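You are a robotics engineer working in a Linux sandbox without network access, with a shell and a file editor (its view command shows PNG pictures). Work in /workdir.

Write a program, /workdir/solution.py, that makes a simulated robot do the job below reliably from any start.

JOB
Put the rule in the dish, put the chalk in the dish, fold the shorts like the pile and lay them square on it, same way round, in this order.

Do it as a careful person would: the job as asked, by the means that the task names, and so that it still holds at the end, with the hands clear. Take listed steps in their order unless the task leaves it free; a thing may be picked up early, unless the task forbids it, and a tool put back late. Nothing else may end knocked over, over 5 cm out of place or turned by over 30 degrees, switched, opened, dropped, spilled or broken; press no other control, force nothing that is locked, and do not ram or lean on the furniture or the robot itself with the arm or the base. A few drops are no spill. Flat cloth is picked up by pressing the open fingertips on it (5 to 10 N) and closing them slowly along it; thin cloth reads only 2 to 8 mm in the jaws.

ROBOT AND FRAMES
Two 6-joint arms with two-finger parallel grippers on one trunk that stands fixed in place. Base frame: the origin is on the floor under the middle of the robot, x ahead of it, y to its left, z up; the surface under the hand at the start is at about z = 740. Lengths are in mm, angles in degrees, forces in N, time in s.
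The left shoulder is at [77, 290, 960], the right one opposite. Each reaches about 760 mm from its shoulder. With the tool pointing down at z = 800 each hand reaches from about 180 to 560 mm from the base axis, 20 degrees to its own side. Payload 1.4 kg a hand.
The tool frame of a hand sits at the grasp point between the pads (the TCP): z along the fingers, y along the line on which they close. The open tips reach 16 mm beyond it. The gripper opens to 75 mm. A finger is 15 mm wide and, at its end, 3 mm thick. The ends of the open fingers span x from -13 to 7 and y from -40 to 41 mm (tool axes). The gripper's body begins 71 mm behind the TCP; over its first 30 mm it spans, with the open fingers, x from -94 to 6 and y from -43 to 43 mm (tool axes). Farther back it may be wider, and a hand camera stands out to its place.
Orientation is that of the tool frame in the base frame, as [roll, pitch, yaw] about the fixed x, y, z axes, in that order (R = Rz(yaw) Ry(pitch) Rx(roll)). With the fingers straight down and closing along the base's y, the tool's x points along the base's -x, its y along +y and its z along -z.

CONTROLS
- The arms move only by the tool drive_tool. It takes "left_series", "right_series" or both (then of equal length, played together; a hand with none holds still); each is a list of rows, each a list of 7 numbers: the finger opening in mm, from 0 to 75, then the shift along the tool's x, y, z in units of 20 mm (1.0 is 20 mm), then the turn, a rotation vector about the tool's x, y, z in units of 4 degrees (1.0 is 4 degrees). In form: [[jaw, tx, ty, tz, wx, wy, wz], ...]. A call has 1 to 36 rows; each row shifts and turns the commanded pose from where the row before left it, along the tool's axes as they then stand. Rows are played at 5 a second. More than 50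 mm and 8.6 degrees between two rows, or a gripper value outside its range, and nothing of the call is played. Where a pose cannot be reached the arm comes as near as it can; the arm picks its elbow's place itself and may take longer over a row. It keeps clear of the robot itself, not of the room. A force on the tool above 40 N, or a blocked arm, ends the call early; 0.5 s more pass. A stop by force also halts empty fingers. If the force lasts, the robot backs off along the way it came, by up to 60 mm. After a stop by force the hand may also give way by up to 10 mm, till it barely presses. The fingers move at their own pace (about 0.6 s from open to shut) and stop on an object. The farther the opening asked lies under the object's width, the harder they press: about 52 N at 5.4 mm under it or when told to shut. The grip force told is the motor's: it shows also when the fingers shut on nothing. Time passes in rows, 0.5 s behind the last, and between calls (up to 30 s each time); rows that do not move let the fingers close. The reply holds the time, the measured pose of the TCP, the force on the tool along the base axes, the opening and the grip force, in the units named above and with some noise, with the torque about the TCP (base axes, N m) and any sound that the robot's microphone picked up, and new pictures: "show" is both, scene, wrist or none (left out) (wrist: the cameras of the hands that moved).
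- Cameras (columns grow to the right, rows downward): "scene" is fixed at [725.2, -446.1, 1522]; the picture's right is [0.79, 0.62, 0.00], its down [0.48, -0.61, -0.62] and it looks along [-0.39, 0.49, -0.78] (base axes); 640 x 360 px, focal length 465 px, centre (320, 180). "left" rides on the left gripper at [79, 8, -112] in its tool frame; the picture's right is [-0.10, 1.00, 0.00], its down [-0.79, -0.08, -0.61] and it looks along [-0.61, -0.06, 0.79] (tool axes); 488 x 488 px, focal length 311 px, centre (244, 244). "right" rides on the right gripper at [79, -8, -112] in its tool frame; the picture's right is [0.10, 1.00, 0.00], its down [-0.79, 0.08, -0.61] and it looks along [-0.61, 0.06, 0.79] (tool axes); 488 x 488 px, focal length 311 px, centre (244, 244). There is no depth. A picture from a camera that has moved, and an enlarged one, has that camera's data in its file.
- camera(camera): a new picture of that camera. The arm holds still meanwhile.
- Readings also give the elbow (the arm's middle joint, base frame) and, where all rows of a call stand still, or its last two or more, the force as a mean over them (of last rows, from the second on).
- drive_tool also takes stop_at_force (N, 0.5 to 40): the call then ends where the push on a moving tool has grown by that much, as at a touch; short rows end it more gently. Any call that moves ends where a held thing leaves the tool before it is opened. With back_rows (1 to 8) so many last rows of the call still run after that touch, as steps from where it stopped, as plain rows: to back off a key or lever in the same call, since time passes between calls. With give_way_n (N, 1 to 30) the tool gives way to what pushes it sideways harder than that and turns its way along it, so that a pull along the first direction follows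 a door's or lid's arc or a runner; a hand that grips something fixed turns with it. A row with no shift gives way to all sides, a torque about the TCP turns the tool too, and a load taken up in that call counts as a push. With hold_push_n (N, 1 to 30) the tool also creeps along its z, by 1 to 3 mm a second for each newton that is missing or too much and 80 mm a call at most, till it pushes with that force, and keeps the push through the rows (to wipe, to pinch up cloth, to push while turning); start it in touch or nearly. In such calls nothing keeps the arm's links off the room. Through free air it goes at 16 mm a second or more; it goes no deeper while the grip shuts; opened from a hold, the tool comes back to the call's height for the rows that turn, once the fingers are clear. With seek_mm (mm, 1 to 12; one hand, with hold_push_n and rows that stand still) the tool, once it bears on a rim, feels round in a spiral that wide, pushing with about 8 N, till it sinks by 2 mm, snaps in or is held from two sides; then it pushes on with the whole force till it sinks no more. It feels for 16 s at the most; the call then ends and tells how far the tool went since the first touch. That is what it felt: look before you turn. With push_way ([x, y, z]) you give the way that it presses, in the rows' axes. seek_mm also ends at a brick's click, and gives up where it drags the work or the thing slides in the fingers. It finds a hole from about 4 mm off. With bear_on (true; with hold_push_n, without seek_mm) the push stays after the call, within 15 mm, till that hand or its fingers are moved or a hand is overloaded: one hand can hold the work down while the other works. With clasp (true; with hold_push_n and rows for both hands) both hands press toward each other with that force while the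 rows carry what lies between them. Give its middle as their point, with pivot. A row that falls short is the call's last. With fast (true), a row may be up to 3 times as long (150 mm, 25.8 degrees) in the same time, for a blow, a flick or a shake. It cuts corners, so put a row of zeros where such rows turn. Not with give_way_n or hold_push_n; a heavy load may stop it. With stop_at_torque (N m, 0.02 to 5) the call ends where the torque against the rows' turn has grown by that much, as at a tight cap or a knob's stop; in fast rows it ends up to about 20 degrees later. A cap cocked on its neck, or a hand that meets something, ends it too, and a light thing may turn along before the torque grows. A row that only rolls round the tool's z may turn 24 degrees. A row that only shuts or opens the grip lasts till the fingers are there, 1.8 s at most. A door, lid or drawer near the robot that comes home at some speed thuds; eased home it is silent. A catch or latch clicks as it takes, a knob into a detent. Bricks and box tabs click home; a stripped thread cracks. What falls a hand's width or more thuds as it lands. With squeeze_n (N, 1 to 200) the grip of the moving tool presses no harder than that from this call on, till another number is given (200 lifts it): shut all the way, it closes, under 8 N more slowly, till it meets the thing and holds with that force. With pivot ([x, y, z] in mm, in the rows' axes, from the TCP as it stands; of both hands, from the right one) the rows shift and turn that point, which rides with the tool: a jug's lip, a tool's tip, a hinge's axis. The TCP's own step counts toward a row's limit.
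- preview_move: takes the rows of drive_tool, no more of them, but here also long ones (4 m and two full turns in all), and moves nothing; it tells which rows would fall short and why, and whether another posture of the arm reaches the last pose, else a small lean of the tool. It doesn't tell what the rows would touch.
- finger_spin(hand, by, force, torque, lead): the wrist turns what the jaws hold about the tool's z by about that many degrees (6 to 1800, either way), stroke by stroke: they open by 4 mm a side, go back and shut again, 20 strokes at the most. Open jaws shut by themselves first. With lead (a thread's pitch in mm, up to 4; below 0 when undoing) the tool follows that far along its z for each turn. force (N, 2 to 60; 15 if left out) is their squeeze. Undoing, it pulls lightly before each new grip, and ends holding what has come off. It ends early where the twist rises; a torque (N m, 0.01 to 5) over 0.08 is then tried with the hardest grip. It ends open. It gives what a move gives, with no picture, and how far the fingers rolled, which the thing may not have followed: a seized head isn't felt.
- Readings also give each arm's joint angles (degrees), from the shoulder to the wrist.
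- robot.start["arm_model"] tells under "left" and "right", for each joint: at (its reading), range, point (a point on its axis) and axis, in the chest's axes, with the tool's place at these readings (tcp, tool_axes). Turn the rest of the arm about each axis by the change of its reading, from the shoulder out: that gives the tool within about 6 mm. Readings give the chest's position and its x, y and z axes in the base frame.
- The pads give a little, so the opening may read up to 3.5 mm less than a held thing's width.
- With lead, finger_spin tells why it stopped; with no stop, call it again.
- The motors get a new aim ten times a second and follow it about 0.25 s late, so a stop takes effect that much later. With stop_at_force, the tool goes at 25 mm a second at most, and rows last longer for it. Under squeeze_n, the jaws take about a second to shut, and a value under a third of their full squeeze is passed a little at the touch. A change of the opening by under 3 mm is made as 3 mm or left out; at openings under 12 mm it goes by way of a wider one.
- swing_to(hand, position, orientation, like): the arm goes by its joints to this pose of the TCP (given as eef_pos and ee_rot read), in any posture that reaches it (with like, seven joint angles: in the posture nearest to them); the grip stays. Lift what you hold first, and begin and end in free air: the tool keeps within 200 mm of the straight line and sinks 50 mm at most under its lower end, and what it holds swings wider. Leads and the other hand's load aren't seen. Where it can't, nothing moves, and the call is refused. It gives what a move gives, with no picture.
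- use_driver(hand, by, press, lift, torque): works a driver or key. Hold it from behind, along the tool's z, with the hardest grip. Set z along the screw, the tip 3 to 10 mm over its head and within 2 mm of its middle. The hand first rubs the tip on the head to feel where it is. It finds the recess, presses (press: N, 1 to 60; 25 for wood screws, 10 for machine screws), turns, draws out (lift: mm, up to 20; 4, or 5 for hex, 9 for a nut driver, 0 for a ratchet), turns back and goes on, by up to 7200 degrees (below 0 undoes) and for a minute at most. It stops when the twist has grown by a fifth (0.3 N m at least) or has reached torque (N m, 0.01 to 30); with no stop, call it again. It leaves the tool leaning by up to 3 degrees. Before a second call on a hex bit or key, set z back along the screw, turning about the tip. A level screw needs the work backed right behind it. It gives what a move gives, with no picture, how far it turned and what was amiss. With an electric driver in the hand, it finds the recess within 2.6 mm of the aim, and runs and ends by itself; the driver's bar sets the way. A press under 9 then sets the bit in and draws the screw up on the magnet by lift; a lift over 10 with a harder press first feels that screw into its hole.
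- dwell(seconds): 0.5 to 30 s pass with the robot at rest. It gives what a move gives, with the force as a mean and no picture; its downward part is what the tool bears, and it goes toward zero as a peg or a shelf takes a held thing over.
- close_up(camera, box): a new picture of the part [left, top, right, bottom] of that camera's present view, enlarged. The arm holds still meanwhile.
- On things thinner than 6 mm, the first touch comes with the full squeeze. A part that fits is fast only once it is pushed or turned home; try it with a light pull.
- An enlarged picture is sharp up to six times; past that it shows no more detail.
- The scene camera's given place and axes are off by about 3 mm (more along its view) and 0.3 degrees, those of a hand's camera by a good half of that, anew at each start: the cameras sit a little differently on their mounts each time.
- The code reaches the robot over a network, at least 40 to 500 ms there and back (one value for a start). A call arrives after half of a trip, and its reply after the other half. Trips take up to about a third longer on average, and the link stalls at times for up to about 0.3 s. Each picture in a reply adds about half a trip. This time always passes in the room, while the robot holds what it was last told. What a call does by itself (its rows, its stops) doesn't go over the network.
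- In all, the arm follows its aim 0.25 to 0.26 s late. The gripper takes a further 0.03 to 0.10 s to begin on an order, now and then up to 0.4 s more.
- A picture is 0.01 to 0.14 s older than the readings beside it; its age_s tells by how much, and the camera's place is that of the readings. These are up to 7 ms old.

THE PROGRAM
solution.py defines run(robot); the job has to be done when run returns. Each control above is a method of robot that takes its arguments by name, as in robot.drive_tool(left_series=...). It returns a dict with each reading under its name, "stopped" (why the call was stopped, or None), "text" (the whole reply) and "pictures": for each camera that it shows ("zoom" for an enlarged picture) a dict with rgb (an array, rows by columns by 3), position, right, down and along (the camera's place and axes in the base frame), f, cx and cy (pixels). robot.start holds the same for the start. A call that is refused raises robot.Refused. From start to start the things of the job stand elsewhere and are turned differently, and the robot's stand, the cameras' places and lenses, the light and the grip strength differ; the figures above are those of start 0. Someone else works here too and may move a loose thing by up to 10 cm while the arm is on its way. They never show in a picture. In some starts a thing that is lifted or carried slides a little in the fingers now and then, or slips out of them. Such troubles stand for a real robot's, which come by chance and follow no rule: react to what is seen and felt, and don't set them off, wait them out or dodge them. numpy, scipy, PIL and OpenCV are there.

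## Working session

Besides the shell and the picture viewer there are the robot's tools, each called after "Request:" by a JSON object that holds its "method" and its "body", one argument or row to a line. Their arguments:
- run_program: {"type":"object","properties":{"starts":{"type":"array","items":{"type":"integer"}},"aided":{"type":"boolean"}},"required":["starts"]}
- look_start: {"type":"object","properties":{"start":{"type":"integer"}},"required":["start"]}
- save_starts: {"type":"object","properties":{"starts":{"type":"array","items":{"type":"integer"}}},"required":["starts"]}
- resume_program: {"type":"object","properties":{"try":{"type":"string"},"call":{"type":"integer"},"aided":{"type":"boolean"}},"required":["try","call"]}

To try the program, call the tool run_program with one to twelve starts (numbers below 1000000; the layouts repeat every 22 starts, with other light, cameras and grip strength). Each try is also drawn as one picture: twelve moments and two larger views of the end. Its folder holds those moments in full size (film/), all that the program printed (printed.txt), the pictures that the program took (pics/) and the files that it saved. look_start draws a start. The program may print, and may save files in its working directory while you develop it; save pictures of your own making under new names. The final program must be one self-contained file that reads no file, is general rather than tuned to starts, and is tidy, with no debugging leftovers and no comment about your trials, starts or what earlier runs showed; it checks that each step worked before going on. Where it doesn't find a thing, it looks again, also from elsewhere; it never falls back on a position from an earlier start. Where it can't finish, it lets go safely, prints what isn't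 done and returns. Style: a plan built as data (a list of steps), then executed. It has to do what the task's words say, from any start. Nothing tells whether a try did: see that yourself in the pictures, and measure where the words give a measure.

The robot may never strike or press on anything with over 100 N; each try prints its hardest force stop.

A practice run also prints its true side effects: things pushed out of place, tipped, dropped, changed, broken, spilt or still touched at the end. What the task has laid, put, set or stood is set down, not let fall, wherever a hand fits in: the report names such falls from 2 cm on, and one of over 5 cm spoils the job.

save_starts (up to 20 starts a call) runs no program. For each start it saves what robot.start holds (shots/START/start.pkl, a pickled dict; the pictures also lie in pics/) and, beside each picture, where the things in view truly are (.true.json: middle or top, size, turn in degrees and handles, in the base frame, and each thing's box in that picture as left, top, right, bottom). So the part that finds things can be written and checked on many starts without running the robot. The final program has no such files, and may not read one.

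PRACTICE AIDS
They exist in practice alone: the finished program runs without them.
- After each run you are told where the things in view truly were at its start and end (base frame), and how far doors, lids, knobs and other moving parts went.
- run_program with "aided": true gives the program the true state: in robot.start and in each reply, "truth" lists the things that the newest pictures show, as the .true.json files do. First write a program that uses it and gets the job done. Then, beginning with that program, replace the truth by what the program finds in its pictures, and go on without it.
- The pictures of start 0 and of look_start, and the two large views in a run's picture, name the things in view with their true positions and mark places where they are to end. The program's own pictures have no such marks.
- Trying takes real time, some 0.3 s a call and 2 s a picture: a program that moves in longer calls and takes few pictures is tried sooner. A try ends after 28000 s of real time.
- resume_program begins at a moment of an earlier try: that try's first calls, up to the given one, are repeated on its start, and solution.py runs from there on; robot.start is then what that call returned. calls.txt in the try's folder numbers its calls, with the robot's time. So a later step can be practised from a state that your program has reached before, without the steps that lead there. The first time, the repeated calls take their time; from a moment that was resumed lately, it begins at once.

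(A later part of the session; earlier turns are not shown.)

```bash
cd /workdir && ls src dev && wc -l src/*.py && cat src/a_head.py src/b_arm.py
```

```text
dev:
F.npy
devlib.py
e1.py
e10.py
e11.py
e12.py
e13.py
e14.py
e15.py
e16.py
e2.py
e3.py
e4.py
e5.py
e6.py
e7.py
e8.py
e9.py
kin.py
layouts.pkl
lib.py
mk.sh
off.py
ortho.py
outline.npy
outline2.npy
poses.pkl
poses2.pkl
pv.py
sheet.py
t1.py
t10.py
t11.py
t12.py
t13.py
t14.py
t15.py
t16.py
t17.py
t2.py
t3.py
t4.py
t5.py
t6.py
t7.py
t8.py
t9.py
tl.py
truepose.py
views.pkl

src:
a_head.py
b_arm.py
c_vision.py
d_hands.py
e_things.py
f_cloth.py
g_pile.py
  119 src/a_head.py
  170 src/b_arm.py
  247 src/c_vision.py
  103 src/d_hands.py
  178 src/e_things.py
  141 src/f_cloth.py
  100 src/g_pile.py
 1058 total
"""Puts the rule and the chalk in the dish, folds the shorts like the pile and lays them on it.

Lengths are in mm. Angles of hands and things are in degrees, joint angles in radians. All
poses are true poses in the base frame: the arms' joint offsets are found first, from pictures.
"""
from collections import namedtuple

import cv2
import numpy as np
from scipy.ndimage import gaussian_filter1d
from scipy.optimize import least_squares, minimize
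from scipy.spatial import cKDTree
from scipy.spatial.transform import Rotation

TABLE = 740.                   # height of the table top
WORKSPACE = np.array([[120., -1100.], [960., 520.]])
PLATE = (180., 885.)           # the robot's mounting plate, with a margin: below this x and this z
FINGER = 16.                   # how far the fingertips reach beyond the TCP
UP = np.array([0., 0., 1.])
SIDES = ('left', 'right')

Pose = namedtuple('Pose', 'tip axes jaw')
Thing = namedtuple('Thing', 'name hues length width height')

RULE = Thing('rule', (38, 62), 125., 16., 22.)
CHALK = Thing('chalk', (200, 245), 75., 22., 22.)
DISH = Thing('dish', (0, 34), 170., 120., 28.)
CLOTH_HUES = (62, 125)
DISH_FLOOR = 4.                # above the table
GRIP_HEIGHT = 6.               # of the fingertips above a small thing's foot
PINCH_REACH = 668.             # how far from its foot an arm can still pinch cloth off the table
TOW_REACH = 705.               # and how far it can hold cloth with the hand leaning out
EDGE_DEPTHS = dict(left=(26, 26, 34, 46, 46), right=(26, 26, 34, 46, 46))
SPINE_LOSS = 8.                # cloth that a fold takes up
FOLDING_PLACE = (450., -35.)   # with the crotch here, both hands reach both sides of the fold
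CARRY_HEIGHT = 45.             # by which a small thing is lifted

# Poses in free air, as fingertip x, y, z and yaw, pitch, roll. The survey's bend each joint both ways.
PARKED = dict(left=(290, 300, 1000, 0, 12, 0), right=(270, -600, 980, -50, 12, 0))
SURVEY = dict(
    left=[(290, 30, 1040, 25, -35, -45), (260, 10, 1070, 50, -15, -30), (290, -40, 1070, -65, 25, 30),
          (310, 20, 840, -50, 40, -30), (430, -40, 920, -145, -35, 35), (560, 70, 870, -115, 30, 40),
          (450, 110, 1060, -130, 5, 25), (300, 250, 990, -95, 30, 25)],
    right=[(280, -360, 950, -10, 0, 20), (260, -20, 880, -5, 5, -15), (250, -160, 940, 110, -35, -35),
           (520, -210, 870, 90, 5, 0), (410, -380, 940, 90, -25, -25), (510, -380, 1060, 95, 10, -30),
           (500, -220, 980, -80, 0, 15), (350, -260, 960, -115, -20, 40)])


class Failed(Exception):
    """A step that cannot be finished."""


# ---------------------------------------------------------------- geometry

def wrap(angle, full=360.):
    return (angle + full / 2) % full - full / 2


def heading(vector):
    return np.degrees(np.arctan2(vector[1], vector[0]))


def norm(vectors):
    return np.linalg.norm(vectors, axis=-1)


def raised(points, z):
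    """Points of the plan at height z."""
    points = np.asarray(points, float)
    return np.concatenate([points, np.broadcast_to(z, points.shape[:-1])[..., None]], -1)


def tool_axes(yaw, pitch=0., roll=0.):
    """Fingers down and closing across yaw; pitch leans the tips along yaw, roll to its left."""
    angles = np.stack(np.broadcast_arrays(yaw, roll, np.negative(pitch)), -1)
    return Rotation.from_euler('ZXY', angles, degrees=True).as_matrix() @ np.diag([-1., 1., -1.])


def backed(pose, back=0., up=0., jaw=None):
    """A pose drawn back along the fingers and raised."""
    return Pose(pose.tip - back * pose.axes[:, 2] + up * UP, pose.axes, jaw)


def chain(screws, amounts):
    """The rigid motion (turn, shift) of a chain of joints, and where its screws then lie."""
    turn, shift, moved = np.eye(3), np.zeros(3), []
    for screw, amount in zip(screws, amounts):
        axis, slide = screw[:3], screw[3:]
        moved.append(np.r_[turn @ axis, turn @ slide + np.cross(shift, turn @ axis)])
        step = Rotation.from_rotvec(axis * amount).as_matrix()
        shift = shift + turn @ ((np.eye(3) - step) @ np.cross(axis, slide) if axis.any() else slide * amount)
        turn = turn @ step
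    return turn, shift, np.array(moved)


def free_screws(centre):
    """Three slides and three turns about a point."""
    return np.block([[np.zeros((3, 3)), np.eye(3)], [np.eye(3), np.cross(centre, np.eye(3))]])


class Frame:
    """A place and a direction on the table: u runs along the direction, v to its left."""

    def __init__(self, origin, angle):
        self.origin, self.angle = np.array(origin, float), float(angle)
        self.u = np.array([np.cos(np.radians(angle)), np.sin(np.radians(angle))])
        self.v = np.array([-self.u[1], self.u[0]])
        self.axes = np.array([self.u, self.v])

    def world(self, points):
        return self.origin + np.asarray(points, float) @ self.axes

    def local(self, points):
        return (np.asarray(points, float)[..., :2] - self.origin) @ self.axes.T

    def moved(self, u=0., v=0., turn=0.):
        return Frame(self.world([u, v]), self.angle + turn)


# ---------------------------------------------------------------- arms

class Arm:
    """Kinematics and state of one arm.

    Its error is what the readings leave out: a shift and turn of its foot, an offset of each
    joint, and a shift and turn of its camera. The joints also sag under the hand's weight.
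    """

    spread = np.r_[7, 4, 2, np.radians([.4, 1.2, .6, .1, 1.2, .3, 2, 1.7, 2]), [1.5] * 3, np.radians([.2] * 3)]
    jitter = np.r_[[.8] * 3, np.radians([.12] * 3)]
    softness = np.radians([0, .23, -.32, .96, .79, 1.74]) / 300      # per mm of lever
    camera, gaze = np.array([79., 0., -128.]), np.array([-.39, 0., .92])      # from the tips, tool axes
    hull = np.array([[106, y, -138] for y in (-25, 25)] + [[-44, y, -216] for y in (-45, 45)]
                    + [[x, y, -87] for x in (-94, 6) for y in (-43, 43)], float)

    def __init__(self, start, side):
        model = start['arm_model'][side]
        real = norm(model['axis']) > .5
        chest = UP * round(start['chest position'][2])
        axis = np.array(model['axis'])[real]
        axis /= norm(axis)[:, None]
        point = np.array(model['point'])[real] + chest
        self.side, self.error = side, np.zeros(18)
        self.limits = np.radians(model['range'])[real]
        self.foot, self.screws = free_screws(point[0]), np.c_[axis, np.cross(point, axis)]
        self.home_joints = np.radians(model['at'])[real]
        self.home_axes = Rotation.from_matrix(np.transpose(model['tool_axes'])).as_matrix()
        self.home_tip = model['tcp'] + chest + FINGER * self.home_axes[:, 2]

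        wrist = point[5] + axis[5] * (axis[5] @ (point[4] - point[5]))
        self.wrist = self.home_axes.T @ (wrist - self.home_tip)
        self.base, self.knots = point[0, :2], point[2:4]
        self.shoulder = norm(point[1, :2] - self.base), point[1, 2]
        self.links = norm(np.diff([point[1], point[2], point[3], wrist], axis=0))
        fingers = self.home_axes[:, 2]
        self.senses = np.sign([axis[0, 2], 1, 1, 1, axis[4] @ np.cross(fingers, axis[1]), axis[5] @ fingers])
        self.zeros = np.zeros(6)
        self.zeros = self.home_joints - self.inverse(self.home_tip, self.home_axes)[0]
        self.read(start)
        self.command = self.joints

    def read(self, reply):
        axes = Rotation.from_euler('xyz', reply[self.side + '_ee_rot'], degrees=True).as_matrix()
        self.joints = self.inverse(reply[self.side + '_eef_pos'] + FINGER * axes[:, 2], axes)[0]
        self.width = reply[self.side + '_gripper_width']
        self.load = reply[self.side + '_ft_force'][2]

    def forward(self, joints):
        turn, shift, _ = chain(self.screws, joints - self.home_joints)
        return turn @ self.home_tip + shift, turn @ self.home_axes

    def inverse(self, tip, axes):
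        """Joint angles for (stacked) poses, and how many mm of stretch the arm has left."""
        wrist = tip + axes @ self.wrist
        swivel = np.arctan2(wrist[..., 1] - self.base[1], wrist[..., 0] - self.base[0])
        out = np.stack([np.cos(swivel), np.sin(swivel), 0 * swivel], -1)
        fingers = axes[..., 2]
        pitch = np.arctan2((fingers * out).sum(-1), -fingers[..., 2])
        swing = np.arcsin(np.clip((fingers * np.cross(UP, out)).sum(-1), -1, 1))
        hinge = out * np.cos(pitch)[..., None] + UP * np.sin(pitch)[..., None]
        roll = np.arctan2((axes[..., 1] * hinge).sum(-1), -(axes[..., 0] * hinge).sum(-1))
        upper, fore, hand = self.links
        ahead = norm(wrist[..., :2] - self.base) - self.shoulder[0] - hand * np.sin(pitch)
        above = wrist[..., 2] - self.shoulder[1] + hand * np.cos(pitch)
        span = np.hypot(ahead, above)
        elbow = np.arccos(np.clip((span ** 2 - upper ** 2 - fore ** 2) / (2 * upper * fore), -1, 1))
        lean = np.arctan2(ahead, above) - np.arctan2(fore * np.sin(elbow), upper + fore * np.cos(elbow))
        joints = np.stack([swivel, lean, elbow, np.pi - pitch - lean - elbow, swing, roll], -1)
        return wrap(joints * self.senses + self.zeros, 2 * np.pi), upper + fore - span

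    def solve(self, tip, axes):
        """The readings at which the hand truly has this pose, and the room (mm or degrees) to a limit."""
        turn, shift, _ = chain(self.foot, self.error[:6])
        joints, stretch = self.inverse((tip - shift) @ turn, turn.T @ axes)
        joints = joints - self.error[6:12]
        room = np.degrees(np.minimum(joints - self.limits[:, 0], self.limits[:, 1] - joints))
        return joints, np.minimum(room.min(-1), stretch)

    def sag(self, joints):
        turn, shift, screws = chain(self.screws, joints - self.home_joints)
        return -self.softness * (np.cross(screws[:, :3], turn @ self.home_tip + shift) + screws[:, 3:])[:, 2]

    def true(self, joints):
        """The pose that the hand truly has at these readings."""
        turn, shift, _ = chain(self.foot, self.error[:6])
        tip, axes = self.forward(joints + self.error[6:12] + self.sag(joints))
        return Pose(turn @ tip + shift, turn @ axes, None)

    def rebase(self, shift):
        """Notes that the commanded pose lies elsewhere than was thought."""
        tip, axes = self.forward(self.command)
        self.command = self.inverse(tip + shift, axes)[0]

    def camera_chain(self, place):
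        """The screws through which the error moves the camera as it now stands, and their sag."""
        turn, shift, screws = chain(self.screws, self.joints - self.home_joints)
        axes = (turn @ self.home_axes).T
        mount = np.block([[np.zeros((3, 3)), axes], [axes, np.cross(place, axes)]])
        return np.r_[self.foot, screws, mount], np.r_[np.zeros(6), self.sag(self.joints), np.zeros(6)]

    def lean(self, tip, yaw, pitch=0., roll=0., level=1., room=8., floor=TABLE + 18):
        """The pitch and roll nearest to the given ones with which the hand gets to tip, or None.

        level is how much more the roll counts than the pitch; the hand's body stays above floor.
        """
        pitches, rolls = (grid.ravel() for grid in np.meshgrid(pitch + np.arange(-60, 61, 2.),
                                                               roll + np.arange(-60, 61, 2.)))
        axes = tool_axes(yaw, pitches, rolls)
        x, _, z = (tip + self.hull @ axes.transpose(0, 2, 1)).T
        fits = (self.solve(tip, axes)[1] > room) & (z > np.where(x < PLATE[0], PLATE[1], floor)).all(0)
        best = np.where(fits, (pitches - pitch) ** 2 + level * (rolls - roll) ** 2, np.inf).argmin()
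        return (pitches[best], rolls[best]) if fits.any() else None

    def reach(self, tip, yaw, pitch=0., roll=0., jaw=None, **terms):
        """A pose at tip that leans as nearly as asked."""
        tip = np.asarray(tip, float)
        lean = self.lean(tip, yaw, pitch, roll, **terms)
        if lean is None:
            raise Failed(f'the {self.side} hand cannot reach {tip.round()}')
        return Pose(tip, tool_axes(yaw, *lean), jaw)

    def aim(self, target, place, other):
        """A pose in free air, clear of the other arm, whose camera looks at target from near place."""
        yaws, pitches, rolls, scales = (grid.ravel() for grid in np.meshgrid(
            np.arange(-180, 180, 10.), np.arange(-45, 46, 7.5), np.arange(-45, 46, 7.5), [.8, 1., 1.25, 1.6]))
        axes = tool_axes(yaws, pitches, rolls)
        cameras = target - axes @ self.gaze * (norm(place - target) * scales)[:, None]
        tips = cameras - axes @ self.camera
        joints, room = self.solve(tips, axes)
        parts = np.stack([tips, cameras, tips + axes @ self.wrist])
        free = ((room > 12) & (parts[..., 2] > TABLE + 120).all(0) & (parts[..., 0] > PLATE[0] + 30).all(0)
                & (cKDTree(other.skeleton()).query(parts)[0] > 160).all(0))
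        if not free.any():
            raise Failed(f'the {self.side} hand cannot look at {target.round()}')
        best = np.where(free, norm(cameras - place) + 12 * norm(joints - self.joints), np.inf).argmin()
        return Pose(tips[best], axes[best], 75.)

    def skeleton(self):
        """Points along the arm as it now stands, from the elbow to the fingertips and the camera."""
        knots = [turn @ point + shift for count, point in enumerate(self.knots, 2)
                 for turn, shift, _ in [chain(self.screws[:count], self.joints - self.home_joints)]]
        tip, axes = self.forward(self.joints)
        knots += [tip + axes @ self.wrist, tip, tip + axes @ self.camera]
        return np.linspace(knots[:-1], knots[1:], 5).reshape(-1, 3)

    def between(self, first, last, count, by_joints):
        """The joint readings along a way in count equal parts, both ends included."""
        parts = np.linspace(0, 1, count + 1)[:, None]
        if by_joints:
            way = self.solve(*first[:2])[0] * (1 - parts) + self.solve(*last[:2])[0] * parts
        else:
            turn = Rotation.from_matrix(first.axes.T @ last.axes).as_rotvec()
            axes = first.axes @ Rotation.from_rotvec(turn * parts).as_matrix()
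            way = self.solve(first.tip * (1 - parts) + last.tip * parts, axes)[0]
        way = way - self.sag(way[0]) * (1 - parts) - self.sag(way[-1]) * parts
        return np.clip(way, self.limits[:, 0] + .02, self.limits[:, 1] - .02)

    def steps(self, way):
        """The shifts (mm) and turns (degrees) of the TCP, in its own axes, along joint readings."""
        tips, axes = map(np.array, zip(*map(self.forward, way)))
        shifts = np.einsum('nji,nj->ni', axes[:-1], np.diff(tips - FINGER * axes[..., 2], axis=0))
        return shifts, Rotation.from_matrix(axes[:-1].transpose(0, 2, 1) @ axes[1:]).as_rotvec(degrees=True)

    def count(self, first, last, step, by_joints):
        """How many rows of at most step mm a way takes."""
        shifts, turns = self.steps(self.between(first, last, 12, by_joints))
        return int(12 * max(norm(shifts).max() / step, norm(turns).max() / 7)) + 1
```

```bash
cd /workdir && cat src/c_vision.py src/d_hands.py
```

```text
# ---------------------------------------------------------------- pictures

Rim = namedtuple('Rim', 'points normals slopes blur')


class FixedCamera:
    """The scene camera: its error is a small shift and turn."""

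    spread = np.r_[[3.] * 3, np.radians([.3] * 3)]
    jitter = spread / 100

    def __init__(self):
        self.error = np.zeros(6)

    def camera_chain(self, place):
        return free_screws(place), np.zeros(6)


class Sight:
    """A picture, sorted into cloth, bare table and bright colours, with its camera's true place."""

    def __init__(self, picture, holder):
        self.holder, self.slack = holder, np.zeros(6)
        self.focal, self.centre = picture['f'], np.array([picture['cx'], picture['cy']])
        self.read_place = np.array(picture['position'])
        self.read_axes = np.c_[picture['right'], picture['down'], picture['along']]
        screws, self.sag = holder.camera_chain(self.read_place)
        self.screws = np.r_[screws, free_screws(self.read_place)]
        self.correct()

        image = cv2.GaussianBlur(picture['rgb'].astype(np.float32), (0, 0), .9)
        pale = image.min(-1)
        white = np.median(image[pale >= np.percentile(pale, 94)], axis=0)
        if white.min() < .8 * white.max():
            white = np.full(3, 210, np.float32)
        self.hue, self.saturation, self.value = cv2.split(cv2.cvtColor(image / white, cv2.COLOR_RGB2HSV))
        self.cloth = self.coloured(CLOTH_HUES, .16, .08) & (self.saturation < .7)
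        self.bare = (self.saturation < .2) & (self.value > .36) & ~self.cloth

    def correct(self):
        turn, shift, _ = chain(self.screws, np.r_[self.holder.error + self.sag, self.slack])
        self.place, self.axes = turn @ self.read_place + shift, turn @ self.read_axes

    def coloured(self, hues, saturation=.42, value=.15):
        mask = (self.hue >= hues[0]) & (self.hue < hues[1]) & (self.saturation > saturation) & (self.value > value)
        return cv2.morphologyEx(mask.astype(np.uint8), cv2.MORPH_OPEN, np.ones((3, 3))) > 0

    def ground(self, pixels, z):
        """Where the rays through these pixels meet the level z."""
        rays = raised((pixels + .5 - self.centre) / self.focal, 1.) @ self.axes.T
        return self.place[:2] + rays[..., :2] * (z - self.place[2]) / np.minimum(rays[..., 2:], -.01)

    def pixels(self, points):
        seen = (points - self.place) @ self.axes
        return self.centre - .5 + self.focal * seen[..., :2] / np.maximum(seen[..., 2:], 1.)

    @staticmethod
    def at(mask, pixels):
        column, row = np.moveaxis(np.round(pixels).astype(int), -1, 0)
        inside = (row >= 0) & (row < mask.shape[0]) & (column >= 0) & (column < mask.shape[1])
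        return inside & mask[row * inside, column * inside]

    def rim(self, z, doubt=2.5, radius=3.):
        """Where cloth borders on the bare table, for rounded edges at height z, give or take doubt."""
        pixels, outward = [np.zeros((0, 2))], [np.zeros((0, 2))]
        for contour in cv2.findContours(self.cloth.astype(np.uint8), cv2.RETR_LIST, cv2.CHAIN_APPROX_NONE)[0]:
            if len(contour) > 60:
                line = gaussian_filter1d(contour[:, 0].astype(float), 2.5, axis=0, mode='wrap')
                normal = (np.roll(line, -2, 0) - np.roll(line, 2, 0))[:, ::-1] * [-1, 1]
                normal /= norm(normal)[:, None] + 1e-9
                clear = self.at(self.bare, line + 4 * normal) | self.at(self.bare, line + 7 * normal)
                pixels.append((line + .5 * normal)[clear][::3])
                outward.append(normal[clear][::3])
        pixels, outward = np.vstack(pixels), np.vstack(outward)
        points = self.ground(pixels, z)
        normals = (self.ground(pixels + outward[:, ::-1] * [-1, 1], z) - points)[:, ::-1] * [-1, 1]
        normals /= norm(normals)[:, None] + 1e-9
        grain = ((self.ground(pixels + outward, z) - points) * normals).sum(1)
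        normals *= np.sign(grain)[:, None]
        slopes = ((points - self.place[:2]) * normals).sum(1) / (self.place[2] - z)
        points = points - normals * (radius * (np.hypot(1, slopes) - 1))[:, None]
        blur = np.sqrt(1 + (.6 * grain) ** 2 + (doubt * slopes) ** 2)
        good = (np.abs(slopes) < 2.5) & (np.abs(grain) < 6)
        return Rim(points[good], normals[good], slopes[good], blur[good])

    def box(self, thing, z=TABLE):
        """The frame of a thing that stands at height z, if the picture shows all of it."""
        mask = cv2.morphologyEx(self.coloured(thing.hues).astype(np.uint8), cv2.MORPH_CLOSE, np.ones((5, 5)))
        parts = sorted(cv2.findContours(mask, cv2.RETR_EXTERNAL, cv2.CHAIN_APPROX_SIMPLE)[0],
                       key=cv2.contourArea, reverse=True)[:3]
        for contour in parts + [np.vstack(parts[:count]) for count in range(2, len(parts) + 1)]:
            hull = cv2.convexHull(contour)[:, 0]
            low, high = (self.ground(hull, level).astype(np.float32) for level in (z, z + thing.height))
            area, shared = cv2.intersectConvexConvex(low, high)
            if area > 0:
                middle, (length, width), angle = cv2.minAreaRect(shared)
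                if length < width:
                    length, width, angle = width, length, angle + 90
                frame = Frame(middle, wrap(angle, 180))
                if shared[:, 0, 0].min() < PLATE[0] - 10 and .75 * thing.length < length < thing.length:
                    frame, length = frame.moved(u=(length - thing.length) / 2), thing.length    # end under the plate
                if (-14 < length - thing.length < 10 and abs(width - thing.width) < 9
                        and (WORKSPACE[0] < middle).all() and (middle < WORKSPACE[1]).all()):
                    return frame
        return None

    def shows(self, thing, frame):
        """Whether the thing's colour is seen along much of the place where it is thought to lie."""
        line = frame.world(np.linspace([-thing.length / 2, 0], [thing.length / 2, 0], 20))
        return self.at(self.coloured(thing.hues), self.pixels(raised(line, TABLE + thing.height * .7))).mean() > .55

    def agrees(self, thing, frame):
        """Whether the picture shows no bare table where the thing is thought to stand, and it nowhere else."""
        half = np.array([thing.length, thing.width]) / 2
        inner = frame.world(np.mgrid[-1:1:15j, -1:1:15j].reshape(2, -1).T * (half - 8))
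        pixels = np.argwhere(self.coloured(thing.hues))[::7, ::-1]
        beyond = np.min([(np.abs(frame.local(self.ground(pixels, z))) - half).max(1)
                         for z in (TABLE, TABLE + thing.height / 2, TABLE + thing.height)], axis=0)
        return (len(pixels) > 50 and ((beyond > 9) & (beyond < 120)).mean() < .02
                and self.at(self.bare, self.pixels(raised(inner, TABLE + thing.height))).mean() < .03)


def pairs(rim, points, normals, gate):
    """For each point of a rim, the nearest given point that faces the same way, and whether it is near."""
    distance, nearest = cKDTree(np.c_[points, normals * gate * 1.5]).query(np.c_[rim.points, rim.normals * gate * 1.5])
    return nearest, distance < gate + 6


def calibrate(sights, within=None, gates=(50, 40, 30, 20, 12, 8, 5, 5)):
    """Finds the errors of arms and scene camera that make all sights agree on the cloth's outline."""
    holders = list(dict.fromkeys(sight.holder for sight in sights))
    parts = [holder.error for holder in holders] + [sight.slack for sight in sights]
    spread = np.concatenate([holder.spread for holder in holders] + [sight.holder.jitter for sight in sights])
    columns = np.split(np.arange(len(spread)), np.cumsum([len(part) for part in parts])[:-1])
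    for gate in gates:
        views = []
        for index, sight in enumerate(sights):
            rim = sight.rim(TABLE + 4)
            if within is not None:
                rim = Rim(*(part[within(rim.points)] for part in rim))
            if len(rim.points) > 10:
                plane = raised(rim.normals, rim.slopes)
                own = np.r_[columns[holders.index(sight.holder)], columns[len(holders) + index]]
                effects = np.zeros((len(plane), len(spread)))
                effects[:, own] = np.c_[np.cross(raised(rim.points, TABLE + 4), plane), plane] @ sight.screws.T
                views.append((rim, effects))
        matrix, pull = np.diag(spread ** -2), -np.concatenate(parts) / spread ** 2
        for index, (rim, effects) in enumerate(views):
            for other, other_effects in views[:index]:
                nearest, near = pairs(rim, other.points, other.normals, gate)
                misses = ((rim.points - other.points[nearest]) * rim.normals).sum(1)
                noise = rim.blur ** 2 + other.blur[nearest] ** 2
                weights = near / (noise + misses ** 2 * noise / (noise + gate ** 2 / 9)) / (3 * len(views))
                rows = effects - other_effects[nearest]
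                matrix += rows.T @ (rows * weights[:, None])
                pull -= rows.T @ (misses * weights)
        change = np.linalg.solve(matrix, pull)
        for part, own in zip(parts, columns):
            part += change[own]
        for sight in sights:
            sight.correct()


def patches(sights, z=TABLE + 4, cell=2.):
    """The outlines of the patches of cloth that the sights show at height z, the largest first."""
    plan = np.stack(np.meshgrid(*(np.arange(low, high, cell) for low, high in WORKSPACE.T)), -1)
    points, votes = raised(plan, z), 0.
    for sight in sights:
        pixels = sight.pixels(points)
        sharpness = (sight.focal * (sight.place[2] - z) / norm(points - sight.place) ** 2) ** 2
        votes += sharpness * (sight.at(sight.cloth, pixels) * 1. - sight.at(sight.bare, pixels))
    mask = cv2.morphologyEx((votes > 0).astype(np.uint8), cv2.MORPH_OPEN, np.ones((5, 5)))
    contours = sorted(cv2.findContours(mask, cv2.RETR_EXTERNAL, cv2.CHAIN_APPROX_NONE)[0], key=cv2.contourArea)
    return [WORKSPACE[0] + cell * gaussian_filter1d(contour[:, 0].astype(float), 1.5, axis=0, mode='wrap')
            for contour in contours[::-1] if cv2.contourArea(contour) * cell ** 2 > 15000]


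def outward(outline):
    """The outward normals of a closed outline."""
    normals = (np.roll(outline, -3, 0) - np.roll(outline, 3, 0))[:, ::-1] * [-1, 1]
    return normals / norm(normals)[:, None] * np.sign((normals * (outline - outline.mean(0))).sum())


def straight(first, last):
    """The points of a straight edge and its normals, which point to its left."""
    points = np.linspace(first, last, int(norm(np.subtract(last, first)) / 2) + 2)
    return points, np.tile(Frame(first, heading(points[1] - points[0])).v, (len(points), 1))


def track(sights, frame, edges, z, doubt=2.5, rise=1., least_slope=-3., first_gate=40., trust=(40., 40., 10.)):
    """Moves a frame till its edges (points, normals) lie on the rims of cloth that the sights show.

    The edges lie at height z, all of them give or take rise, each one give or take doubt.
    trust is how far the frame's u, v and angle may be off beforehand.
    Returns the frame, how unsure these three still are, and the edges' height.
    """
    points, normals = (np.vstack(part) for part in zip(*edges))
    rim = Rim(*(np.concatenate(part) for part in zip(*(sight.rim(z, doubt) for sight in sights))))
    rim = Rim(*(part[rim.slopes > least_slope] for part in rim))
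    moved, prior = np.zeros(4), np.diag(np.r_[trust, rise] ** -2.)
    for gate in np.geomspace(first_gate, 5, 9):
        seen = rim._replace(points=frame.local(rim.points - moved[3] * rim.slopes[:, None] * rim.normals),
                            normals=rim.normals @ frame.axes.T)
        nearest, near = pairs(seen, points, normals, gate)
        on, facing = points[nearest], normals[nearest]
        misses = ((seen.points - on) * facing).sum(1)
        weights = near / (rim.blur ** 2 + misses ** 2 * rim.blur ** 2 / (rim.blur ** 2 + gate ** 2 / 9)) / 10
        rows = np.c_[facing, np.radians(on[:, 0] * facing[:, 1] - on[:, 1] * facing[:, 0]), rim.slopes]
        unsure = np.linalg.inv(prior + rows.T @ (rows * weights[:, None]))
        change = unsure @ (rows.T @ (misses * weights) - prior @ moved)
        frame, moved = frame.moved(*change[:3]), moved + change
    return frame, np.sqrt(np.diag(unsure))[:3], z + moved[3]


class Shorts:
    """The shape of shorts that lie open, in a frame at the crotch with u toward the waist."""

    def __init__(self, outline):
        tree, middle = cKDTree(outline), outline.mean(0)

        def lopsided(guess):
            frame = Frame(middle, guess[0]).moved(v=guess[1])
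            return np.minimum(tree.query(frame.world(frame.local(outline[::4]) * [1, -1]))[0], 20).mean()

        first = min(((angle, 0.) for angle in range(-90, 90, 3)), key=lopsided)
        fit = minimize(lopsided, first, method='Nelder-Mead', options=dict(initial_simplex=first + 3 * np.eye(3, 2)))
        frame = Frame(middle, fit.x[0]).moved(v=fit.x[1])
        local = frame.local(outline)
        self.frame = frame.moved(u=local[np.abs(local[:, 1]) < 4, 0].min())
        self.points = self.frame.local(outline)
        self.normals = outward(self.points)
        self.waist = np.median(self.points[(self.normals[:, 0] > .9) & (np.abs(self.points[:, 1]) < 150), 0])
        self.width = np.abs(self.points[:, 1]).max()
        seam = self.points[(self.normals[:, 1] > .6) & (self.points[:, 1] > self.width / 2)]
        self.seam = seam[np.argsort(seam[:, 0])]
        self.hem = self.seam[0, 0]
        self.lie_open = fit.fun < 6 and self.hem < -80 and abs(self.frame.angle) < 35

    def side(self, u):
        """How far the left side seam lies from the middle line."""
        return np.interp(u, *self.seam.T)

    def right_half(self):
        keep = self.points[:, 1] < -25
        return self.points[keep], self.normals[keep]


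# ---------------------------------------------------------------- moving

class Hands:
    """Moves both arms in true poses and takes pictures."""

    def __init__(self, robot):
        self.robot, self.scene = robot, FixedCamera()
        self.arms = {side: Arm(robot.start, side) for side in SIDES}
        self.jaws = {side: 75. for side in SIDES}

    def pose(self, side):
        return self.arms[side].true(self.arms[side].joints)

    def aimed(self, side):
        """The pose that a hand was last told to take."""
        return self.arms[side].true(self.arms[side].command)

    def holds(self, side, least=1.):
        return self.jaws[side] == 0 and self.arms[side].width > least

    def look(self, *cameras):
        return [Sight(self.robot.camera(camera=name)['pictures'][name], self.arms.get(name, self.scene))
                for name in cameras]

    def look_at(self, side, target, offset):
        """Takes a picture of target from about that far off."""
        other = self.arms[SIDES[side == 'left']]
        self.travel(**{side: self.arms[side].aim(target, target + offset, other)})
        return self.look(side)

    def play(self, rows, **options):
        """Plays rows of any number. Tells why they stopped early, if so."""
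        for first in range(0, len(next(iter(rows.values()))), 36):
            reply = self.robot.drive_tool(**{side + '_series': series[first:first + 36]
                                             for side, series in rows.items()}, **options)
            for arm in self.arms.values():
                arm.read(reply)
            if reply['stopped']:
                break
        for arm in map(self.arms.get, rows):
            if reply['stopped'] or 'out of reach' in reply['text'] and np.abs(arm.joints - arm.command).max() > .07:
                arm.command = arm.joints
            elif 'hold_push_n' in options:
                arm.rebase(UP * (arm.forward(arm.joints)[0] - arm.forward(arm.command)[0]))
        return reply['stopped']

    def move(self, keys, step=30., by_joints=False, rest=0, **options):
        """Drives the hands through their lists of key poses, in step, then lets them rest for some rows."""
        keys = {side: [self.aimed(side), *poses] for side, poses in keys.items()}
        counts = np.max([[self.arms[side].count(first, last, step, by_joints) for first, last in zip(poses, poses[1:])]
                         for side, poses in keys.items()], axis=0)
        rows = {}
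        for side, poses in keys.items():
            arm, way, jaws = self.arms[side], [self.arms[side].command], []
            for first, last, count in zip(poses, poses[1:], counts):
                self.jaws[side] = self.jaws[side] if last.jaw is None else float(last.jaw)
                way += list(arm.between(first, last, count, by_joints)[1:])
                jaws += [self.jaws[side]] * count
            shifts, turns = arm.steps(way + way[-1:] * rest)
            rows[side] = np.c_[jaws + jaws[-1:] * rest, shifts / 20, turns / 4].tolist()
            arm.command = way[-1]
        return self.play(rows, **options)

    def travel(self, **goals):
        """Swings the hands through free air."""
        if self.move({side: [goal] for side, goal in goals.items()}, 38., by_joints=True):
            raise Failed('a hand was stopped on its way')

    def settle(self, step=30., **goals):
        """Goes straight to poses in free air, and makes up for what the soft joints stay behind."""
        for _ in range(3):
            stopped = self.move({side: [goal] for side, goal in goals.items()}, step, rest=3)
            misses = {side: self.pose(side).tip - goal.tip for side, goal in goals.items()}
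            if stopped or max(map(norm, misses.values())) < 4.5:
                return stopped
            for side, miss in misses.items():
                self.arms[side].rebase(.6 * miss)

    def grip(self, side, jaw, rows=4, **options):
        self.jaws[side] = float(jaw)
        return self.play({side: [[self.jaws[side]] + [0.] * 6] * rows}, **options)

    def pressing(self, side, force):
        """The options of a call in which the hand presses down with this force."""
        return dict(hold_push_n=force, push_way=(-self.pose(side).axes[2]).tolist())

    def touch(self, side, force):
        """Lets the hand sink until it bears on something."""
        for _ in range(6):
            height = self.pose(side).tip[2]
            self.grip(side, self.jaws[side], 3, **self.pressing(side, force))
            if height - self.pose(side).tip[2] < 4:
                return
        raise Failed(f'the {side} hand finds nothing under it')

    def withdraw(self, *sides):
        """Draws open hands back along their fingers, and up."""
        self.move({side: [backed(self.aimed(side), 40, 15), backed(self.aimed(side), 60, 70)] for side in sides})

    def park(self, *sides):
        self.travel(**{side: Pose(np.array(PARKED[side][:3]), tool_axes(*PARKED[side][3:]), 75) for side in sides})
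```

```bash
cd /workdir && cat src/e_things.py src/f_cloth.py
```

```text
# ---------------------------------------------------------------- looking the table over

class Job:
    """The hands, and what is known of the table."""

    def __init__(self, robot):
        self.hands = Hands(robot)
        self.places = {}      # last seen frame of each small thing
        self.in_dish = []     # those that have been put in the dish
        self.shorts = None    # their shape
        self.frame = None     # where they lie
        self.pile = None


def look_at_corners(hands, outline, inset=110):
    sights = []
    for side, sign in zip(SIDES, (1, -1)):
        for ahead in (-1, 1):
            corner = raised(outline[(outline @ [ahead, sign]).argmax()], TABLE)
            sights += hands.look_at(side, corner, [-inset * ahead, -inset * sign, 330])
        hands.park(side)
    return sights


def survey(job):
    """Looks the table over from many postures, which also tells how far the arms' readings are off."""
    hands = job.hands
    hands.park(*SIDES)
    sights = hands.look('scene', *SIDES)
    for side in SIDES:
        for view in SURVEY[side]:
            hands.travel(**{side: Pose(np.array(view[:3]), tool_axes(*view[3:]), 75)})
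            sights += hands.look(side)
        hands.park(side)
    calibrate(sights)
    for inset in (110, 200):
        outline = next(iter(patches(sights)), None)
        if outline is None:
            raise Failed('no cloth is to be seen')
        sights += look_at_corners(hands, outline, inset)
        tree = cKDTree(patches(sights)[0])
        calibrate(sights, lambda points: tree.query(points)[0] < 15, (12, 8, 5, 5))
        job.shorts = Shorts(patches(sights)[0])
        if job.shorts.lie_open:
            job.frame = job.shorts.frame
            for thing in (RULE, CHALK, DISH):
                job.places[thing] = spot(sights, thing)
            return
    raise Failed('the shorts do not lie open and flat with their legs toward the robot')


# ---------------------------------------------------------------- rule and chalk

Hold = namedtuple('Hold', 'pitch along')


def spot(sights, thing, z=TABLE):
    """Where the nearest of the sights that show a thing whole has it, or None."""
    seen = [(norm(raised(frame.origin, z) - sight.place) / sight.focal, frame)
            for sight in sights for frame in [sight.box(thing, z)] if frame]
    return min(seen, key=lambda pair: pair[0])[1] if seen else None


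def find(job, *things):
    """Looks for things with the empty left hand: where they were last seen, then all over the table."""
    found = {}
    for thing in things:
        last = job.places[thing]
        targets = ([last.origin] if last else []) + [(x, y) for y in (200, -50) for x in (330, 600)]
        views = [(target, offset) for target in targets for offset in ([-80, 0, 330], [60, -130, 330])]
        while thing not in found:
            if not views:
                raise Failed(f'the {thing.name} is not to be seen')
            target, offset = views.pop(0)
            sights = job.hands.look_at('left', raised(target, TABLE), offset) + job.hands.look('scene')
            found.update({other: frame for other in things for frame in [spot(sights, other)] if frame})
    job.places.update(found)


def corners_in_dish(job, thing):
    """A thing's corners in the frame of the dish, or None if it does not lie within it."""
    corners = np.array([[1, 1], [1, -1], [-1, 1], [-1, -1]]) * [thing.length / 2, thing.width / 2]
    corners = job.places[DISH].local(job.places[thing].world(corners))
    return corners if (np.abs(corners) < [DISH.length / 2, DISH.width / 2]).all() else None


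def grasp(arm, frame, z, alongs=(0,), pitch=0.):
    """The least leaning pose whose fingers close across frame, and how it holds what lies there."""
    choices = []
    for way in (frame, frame.moved(turn=180)):
        for along in alongs:
            tip = raised(way.world([along, 0]), z)
            lean = arm.lean(tip, way.angle, pitch, level=3., floor=z + 20)
            if lean:
                pose = Pose(tip, tool_axes(way.angle, *lean), None)
                twist = np.degrees(arm.solve(tip, pose.axes)[0][5])
                cost = (lean[0] - pitch) ** 2 + 3 * lean[1] ** 2 + 2 * along ** 2 + (twist / 8) ** 2
                choices.append((cost, pose, Hold(lean[0], along)))
    if not choices:
        raise Failed(f'the left hand cannot reach {frame.origin.round()}')
    return min(choices, key=lambda choice: choice[0])[1:]


def pick_up(job, thing):
    """Closes in on a thing under the hand's eye and lifts it. Tells how it is held, or None."""
    hands, arm = job.hands, job.hands.arms['left']
    alongs = np.linspace(-1, 1, 7) * (thing.length / 2 - 12)
    floor = TABLE + (0 if corners_in_dish(job, thing) is None else DISH_FLOOR)
    for attempt in range(4):
        aimed = job.places[thing]
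        pose, hold = grasp(arm, aimed, floor + GRIP_HEIGHT, alongs)
        tilt = abs(pose.axes[2, 1])
        hands.travel(left=backed(pose, 60, 60, 75))
        hands.move(dict(left=[backed(pose, 20, 20 + 40 * tilt)]), rest=2)
        sight = hands.look('left')[0]
        job.places[thing] = sight.box(thing, floor) or aimed
        if norm(job.places[thing].origin - aimed.origin) < 12:
            break
    if not sight.shows(thing, job.places[thing]):
        return None
    opening = thing.width + 28 - 12 * tilt
    pose = Pose(pose.tip + raised(job.places[thing].origin - aimed.origin, 0), pose.axes, opening)
    hands.settle(left=backed(pose, 0, 24 + tilt * opening / 2, opening))
    if not hands.move(dict(left=[backed(pose, 0, tilt * opening / 3)]), 10., stop_at_force=25):
        hands.grip('left', 0, 7, squeeze_n=30)
        lifted = backed(hands.aimed('left'), 0, CARRY_HEIGHT)
        if -5 < arm.width - thing.width < 10 and not hands.move(dict(left=[lifted]), 15.) and hands.holds('left', 10):
            return hold
    return None


def set_down(job, thing, side, hold):
    """Carries the held thing low over the table and sets it down lengthwise on one side of the dish."""
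    hands, arm = job.hands, job.hands.arms['left']
    start = hands.aimed('left')
    for _ in range(3):
        dish = job.places[DISH]
        outward_by = np.clip(PLATE[0] + DISH.length / 2 - dish.origin[0], 0, (DISH.length - thing.length) / 2 - 10)
        place = dish.moved(outward_by, side * DISH.width / 5.2)
        pose, placing = grasp(arm, place, TABLE + DISH_FLOOR + GRIP_HEIGHT, [hold.along], hold.pitch)
        dip = abs(np.sin(np.radians(hold.pitch - placing.pitch))) * (thing.length / 2 + abs(hold.along))
        stopped = hands.move(dict(left=[backed(pose, 0, CARRY_HEIGHT + dip)]), 22., by_joints=True, rest=2)
        if stopped or not hands.holds('left', 10):
            return
        if hands.look('left')[0].agrees(DISH, dish):
            job.places[thing] = place
            hands.settle(12., left=backed(pose, 0, 14 + dip))
            if dip > 4:
                # Held lightly, a slanting thing swivels flat in the fingers as its low end meets the dish.
                hands.move(dict(left=[backed(pose, 0, 3)]), 6., squeeze_n=6)
            hands.touch('left', 4)
            return
        if hands.move(dict(left=[start]), 22., by_joints=True):
            return
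        watched = hands.look_at('right', raised(dish.origin, TABLE), [40, -280, 330]) + hands.look('scene', 'left')
        job.places[DISH] = spot(watched, DISH) or dish
        hands.park('right')
    hands.touch('left', 4)


def put_in_dish(job, thing, leave_room):
    """Puts a thing in the dish, clear of what is there. With leave_room, it has to end in one half of it."""
    hands = job.hands
    for _ in range(7):
        find(job, DISH, thing, *job.in_dish)
        corners = corners_in_dish(job, thing)
        if corners is not None and (not leave_room or np.abs(corners[:, 1].mean()) > np.ptp(corners[:, 1]) / 2):
            job.in_dish.append(thing)
            return
        taken = sum(job.places[DISH].local(job.places[other].origin)[1] for other in job.in_dish)
        hold = pick_up(job, thing)
        if hold:
            set_down(job, thing, -1 if taken >= 0 else 1, hold)
        hands.grip('left', max(hands.jaws['left'], thing.width + 12))
        hands.withdraw('left')
    raise Failed(f'the {thing.name} does not get into the dish')


# ---------------------------------------------------------------- folding

def pinch(hands, side, force, squeeze, shift=(0, 0, 0)):
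    """Presses the open fingertips on cloth and closes them along it, while the hand moves by shift."""
    hands.touch(side, force)
    start, opening = hands.aimed(side), hands.jaws[side]
    jaws = [*np.arange(opening - 7, 13, -7), 0.] if any(shift) else [0.]
    keys = [Pose(start.tip + np.multiply(shift, 1 - jaw / opening), start.axes, jaw) for jaw in jaws]
    if hands.move({side: keys}, rest=4, squeeze_n=squeeze, **hands.pressing(side, force)):
        hands.grip(side, 0, **hands.pressing(side, force))
    return hands.holds(side)


def carry(hands, keys, step):
    """Moves hands that hold cloth, and makes sure that they still do."""
    if hands.move(keys, step) or not all(hands.holds(side, .3) for side in keys):
        raise Failed('the cloth has slipped out of the fingers')


def locate_shorts(job):
    """Brings the place of the open shorts up to date."""
    shorts = job.shorts
    sights = look_at_corners(job.hands, job.frame.world(shorts.points))
    job.frame = track(sights, job.frame, [(shorts.points, shorts.normals)], TABLE + 4, first_gate=110)[0]


def waist_grip(job):
    """Where along the left side seam the right hand is to take the shorts, and by how much it falls short."""
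    along = job.shorts.waist - np.arange(72, 121, 4.)
    places = job.frame.world(np.c_[along, job.shorts.side(along) - 6])
    excess = norm(places - job.hands.arms['right'].base) - PINCH_REACH
    best = np.maximum(excess, 0).argmin()
    return along[best], excess[best]


def draw_near(job):
    """Slides the open shorts toward the robot, if the right hand cannot reach their far side."""
    hands, arm = job.hands, job.hands.arms['right']
    for _ in range(4):
        locate_shorts(job)
        excess = waist_grip(job)[1]
        if excess <= 0:
            return
        start, end = (raised(job.frame.world([25 - way, 0]), TABLE + 6) for way in (0, 1.3 * excess + 8))
        pose = arm.reach(start, job.frame.angle, 10, jaw=75, level=20.)
        hands.travel(right=backed(pose, 30, 70))
        hands.settle(right=backed(pose, 0, 12))
        hands.touch('right', 8)
        pose = hands.aimed('right')
        hands.move(dict(right=[pose._replace(tip=pose.tip + end - start)]), 6., **hands.pressing('right', 8))
        hands.withdraw('right')
        hands.park('right')
    raise Failed('the shorts cannot be brought within reach')


def take_edge(job, side, along, pitch):
    """Pinches up the left side seam. Tells how much cloth there is between the grip and the middle line."""
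    hands, shorts, opening = job.hands, job.shorts, 40.
    for depth in EDGE_DEPTHS[side]:
        def above(height):
            tip = raised(job.frame.world([along, shorts.side(along) - depth + opening / 2]), TABLE + height)
            return hands.arms[side].reach(tip, job.frame.angle, pitch, 4, opening, level=30., floor=TABLE + 28)

        hands.travel(**{side: backed(above(16), 30, 70, 75)})
        job.frame = track(hands.look(side), job.frame, [(shorts.points, shorts.normals)], TABLE + 4, first_gate=20,
                          trust=(6., 6., .5))[0]
        hands.settle(**{side: above(16)})
        if pinch(hands, side, 7, 40, raised(-job.frame.v * opening / 2, 0)):
            hands.move({side: [backed(hands.aimed(side), 0, 25)]}, rest=2)
            if hands.holds(side, 1.5):
                return shorts.side(along) - depth
        hands.grip(side, opening)
        hands.withdraw(side)
    raise Failed(f'the {side} hand gets no hold of the shorts')


def fold_lengthwise(job):
    """Lays the left half over the right half, by its side seam."""
    hands, shorts = job.hands, job.shorts
    along = dict(left=shorts.hem + 55, right=waist_grip(job)[0])
    pitch = dict(left=-5, right=30)
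    span = {side: take_edge(job, side, along[side], pitch[side]) for side in SIDES}

    def grips(stations):
        """Key poses for stations of: frame, the grips' v and height, the hands' rolls."""
        return {side: [hands.arms[side].reach(raised(frame.world([along[side], place(span[side])[0]]),
                                                     TABLE + place(span[side])[1]),
                                              frame.angle, pitch[side], rolls[index])
                       for frame, place, rolls in stations] for index, side in enumerate(SIDES)}

    def lifted(out, up, slope):
        """Both grips in one plane of that slope, the left one at these parts of its span."""
        way = np.array([np.cos(np.radians(slope)), np.sin(np.radians(slope))])
        return lambda own: span['left'] * np.array([out, up]) - (span['left'] - own) * way

    def over(part):
        """That part of the way from above the middle line down to the right side seam."""
        bulge = 1 + .32 * part * (1 - part)
        return lambda own: (own - SPINE_LOSS) * bulge * np.array([-part, 1 - part]) + [0, 16]

    # Lifting the seam slides the shorts to the left, where the left hand can follow them down again.
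    goal = Frame(FOLDING_PLACE, job.frame.angle)
    midway = Frame((job.frame.origin + goal.origin) / 2, goal.angle)
    carry(hands, grips([(job.frame, lifted(1, .36, 20), (-10, 0)), (midway, lifted(.85, .71, 45), (-35, 0)),
                        (goal, lifted(.63, .95, 62), (-50, 10))]), 30.)
    job.frame = goal
    for parts, rolls in (((0, .25, .5), (-65, 30)), ((.75,), (-60, 40))):
        carry(hands, grips([(job.frame, over(part), rolls) for part in parts]), 25.)
        job.frame = track(hands.look(*SIDES, 'scene'), job.frame, [shorts.right_half()], TABLE + 4)[0]
    carry(hands, grips([(job.frame, over(1), (-50, 40))]), 15.)
    hands.move({side: [backed(hands.aimed(side), 0, 6, 24)] for side in SIDES}, rest=3)
    hands.withdraw(*SIDES)
    hands.park(*SIDES)


def fold_across(job):
    """Lifts the halved shorts by the crease till the legs hang, and lays them back on their legs."""
    hands, shorts, frame = job.hands, job.shorts, job.frame
    crease = shorts.waist - job.pile.length
    legs = crease - shorts.hem
    across = dict(left=-42., right=35 - shorts.side(crease))
    pitch = dict(left=32, right=12)

    def grips(stations, jaw=None):
        return {side: [hands.arms[side].reach(raised(frame.world([crease + ahead, across[side]]), TABLE + height),
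                                              frame.angle - 87, pitch[side], roll, jaw, level=1 + 20 * (roll == 0))
                       for ahead, height, roll in stations] for side in SIDES}

    hands.travel(**{side: poses[0] for side, poses in grips([(0, 90, 0)], 75).items()})
    hands.settle(**{side: poses[0] for side, poses in grips([(0, 22, 0)]).items()})
    for side in SIDES:
        if not pinch(hands, side, 12, 20):
            raise Failed(f'the {side} hand gets no hold of the crease')
    carry(hands, grips([(.14 * legs, .3 * legs, 10), (.54 * legs, .7 * legs, 40), (.92 * legs, 1.06 * legs, 65)]), 20.)
    carry(hands, grips([(.92 * legs, .93 * legs, 65), (.7 * legs, .75 * legs, 65), (.44 * legs, .5 * legs, 60),
                        (18, 28, 55)]), 15.)
    hands.move(dict(left=[backed(hands.aimed('left'), 0, 5, 40)]), rest=3)
    hands.withdraw('left')
    job.frame = frame.moved(u=shorts.waist - 15)
```

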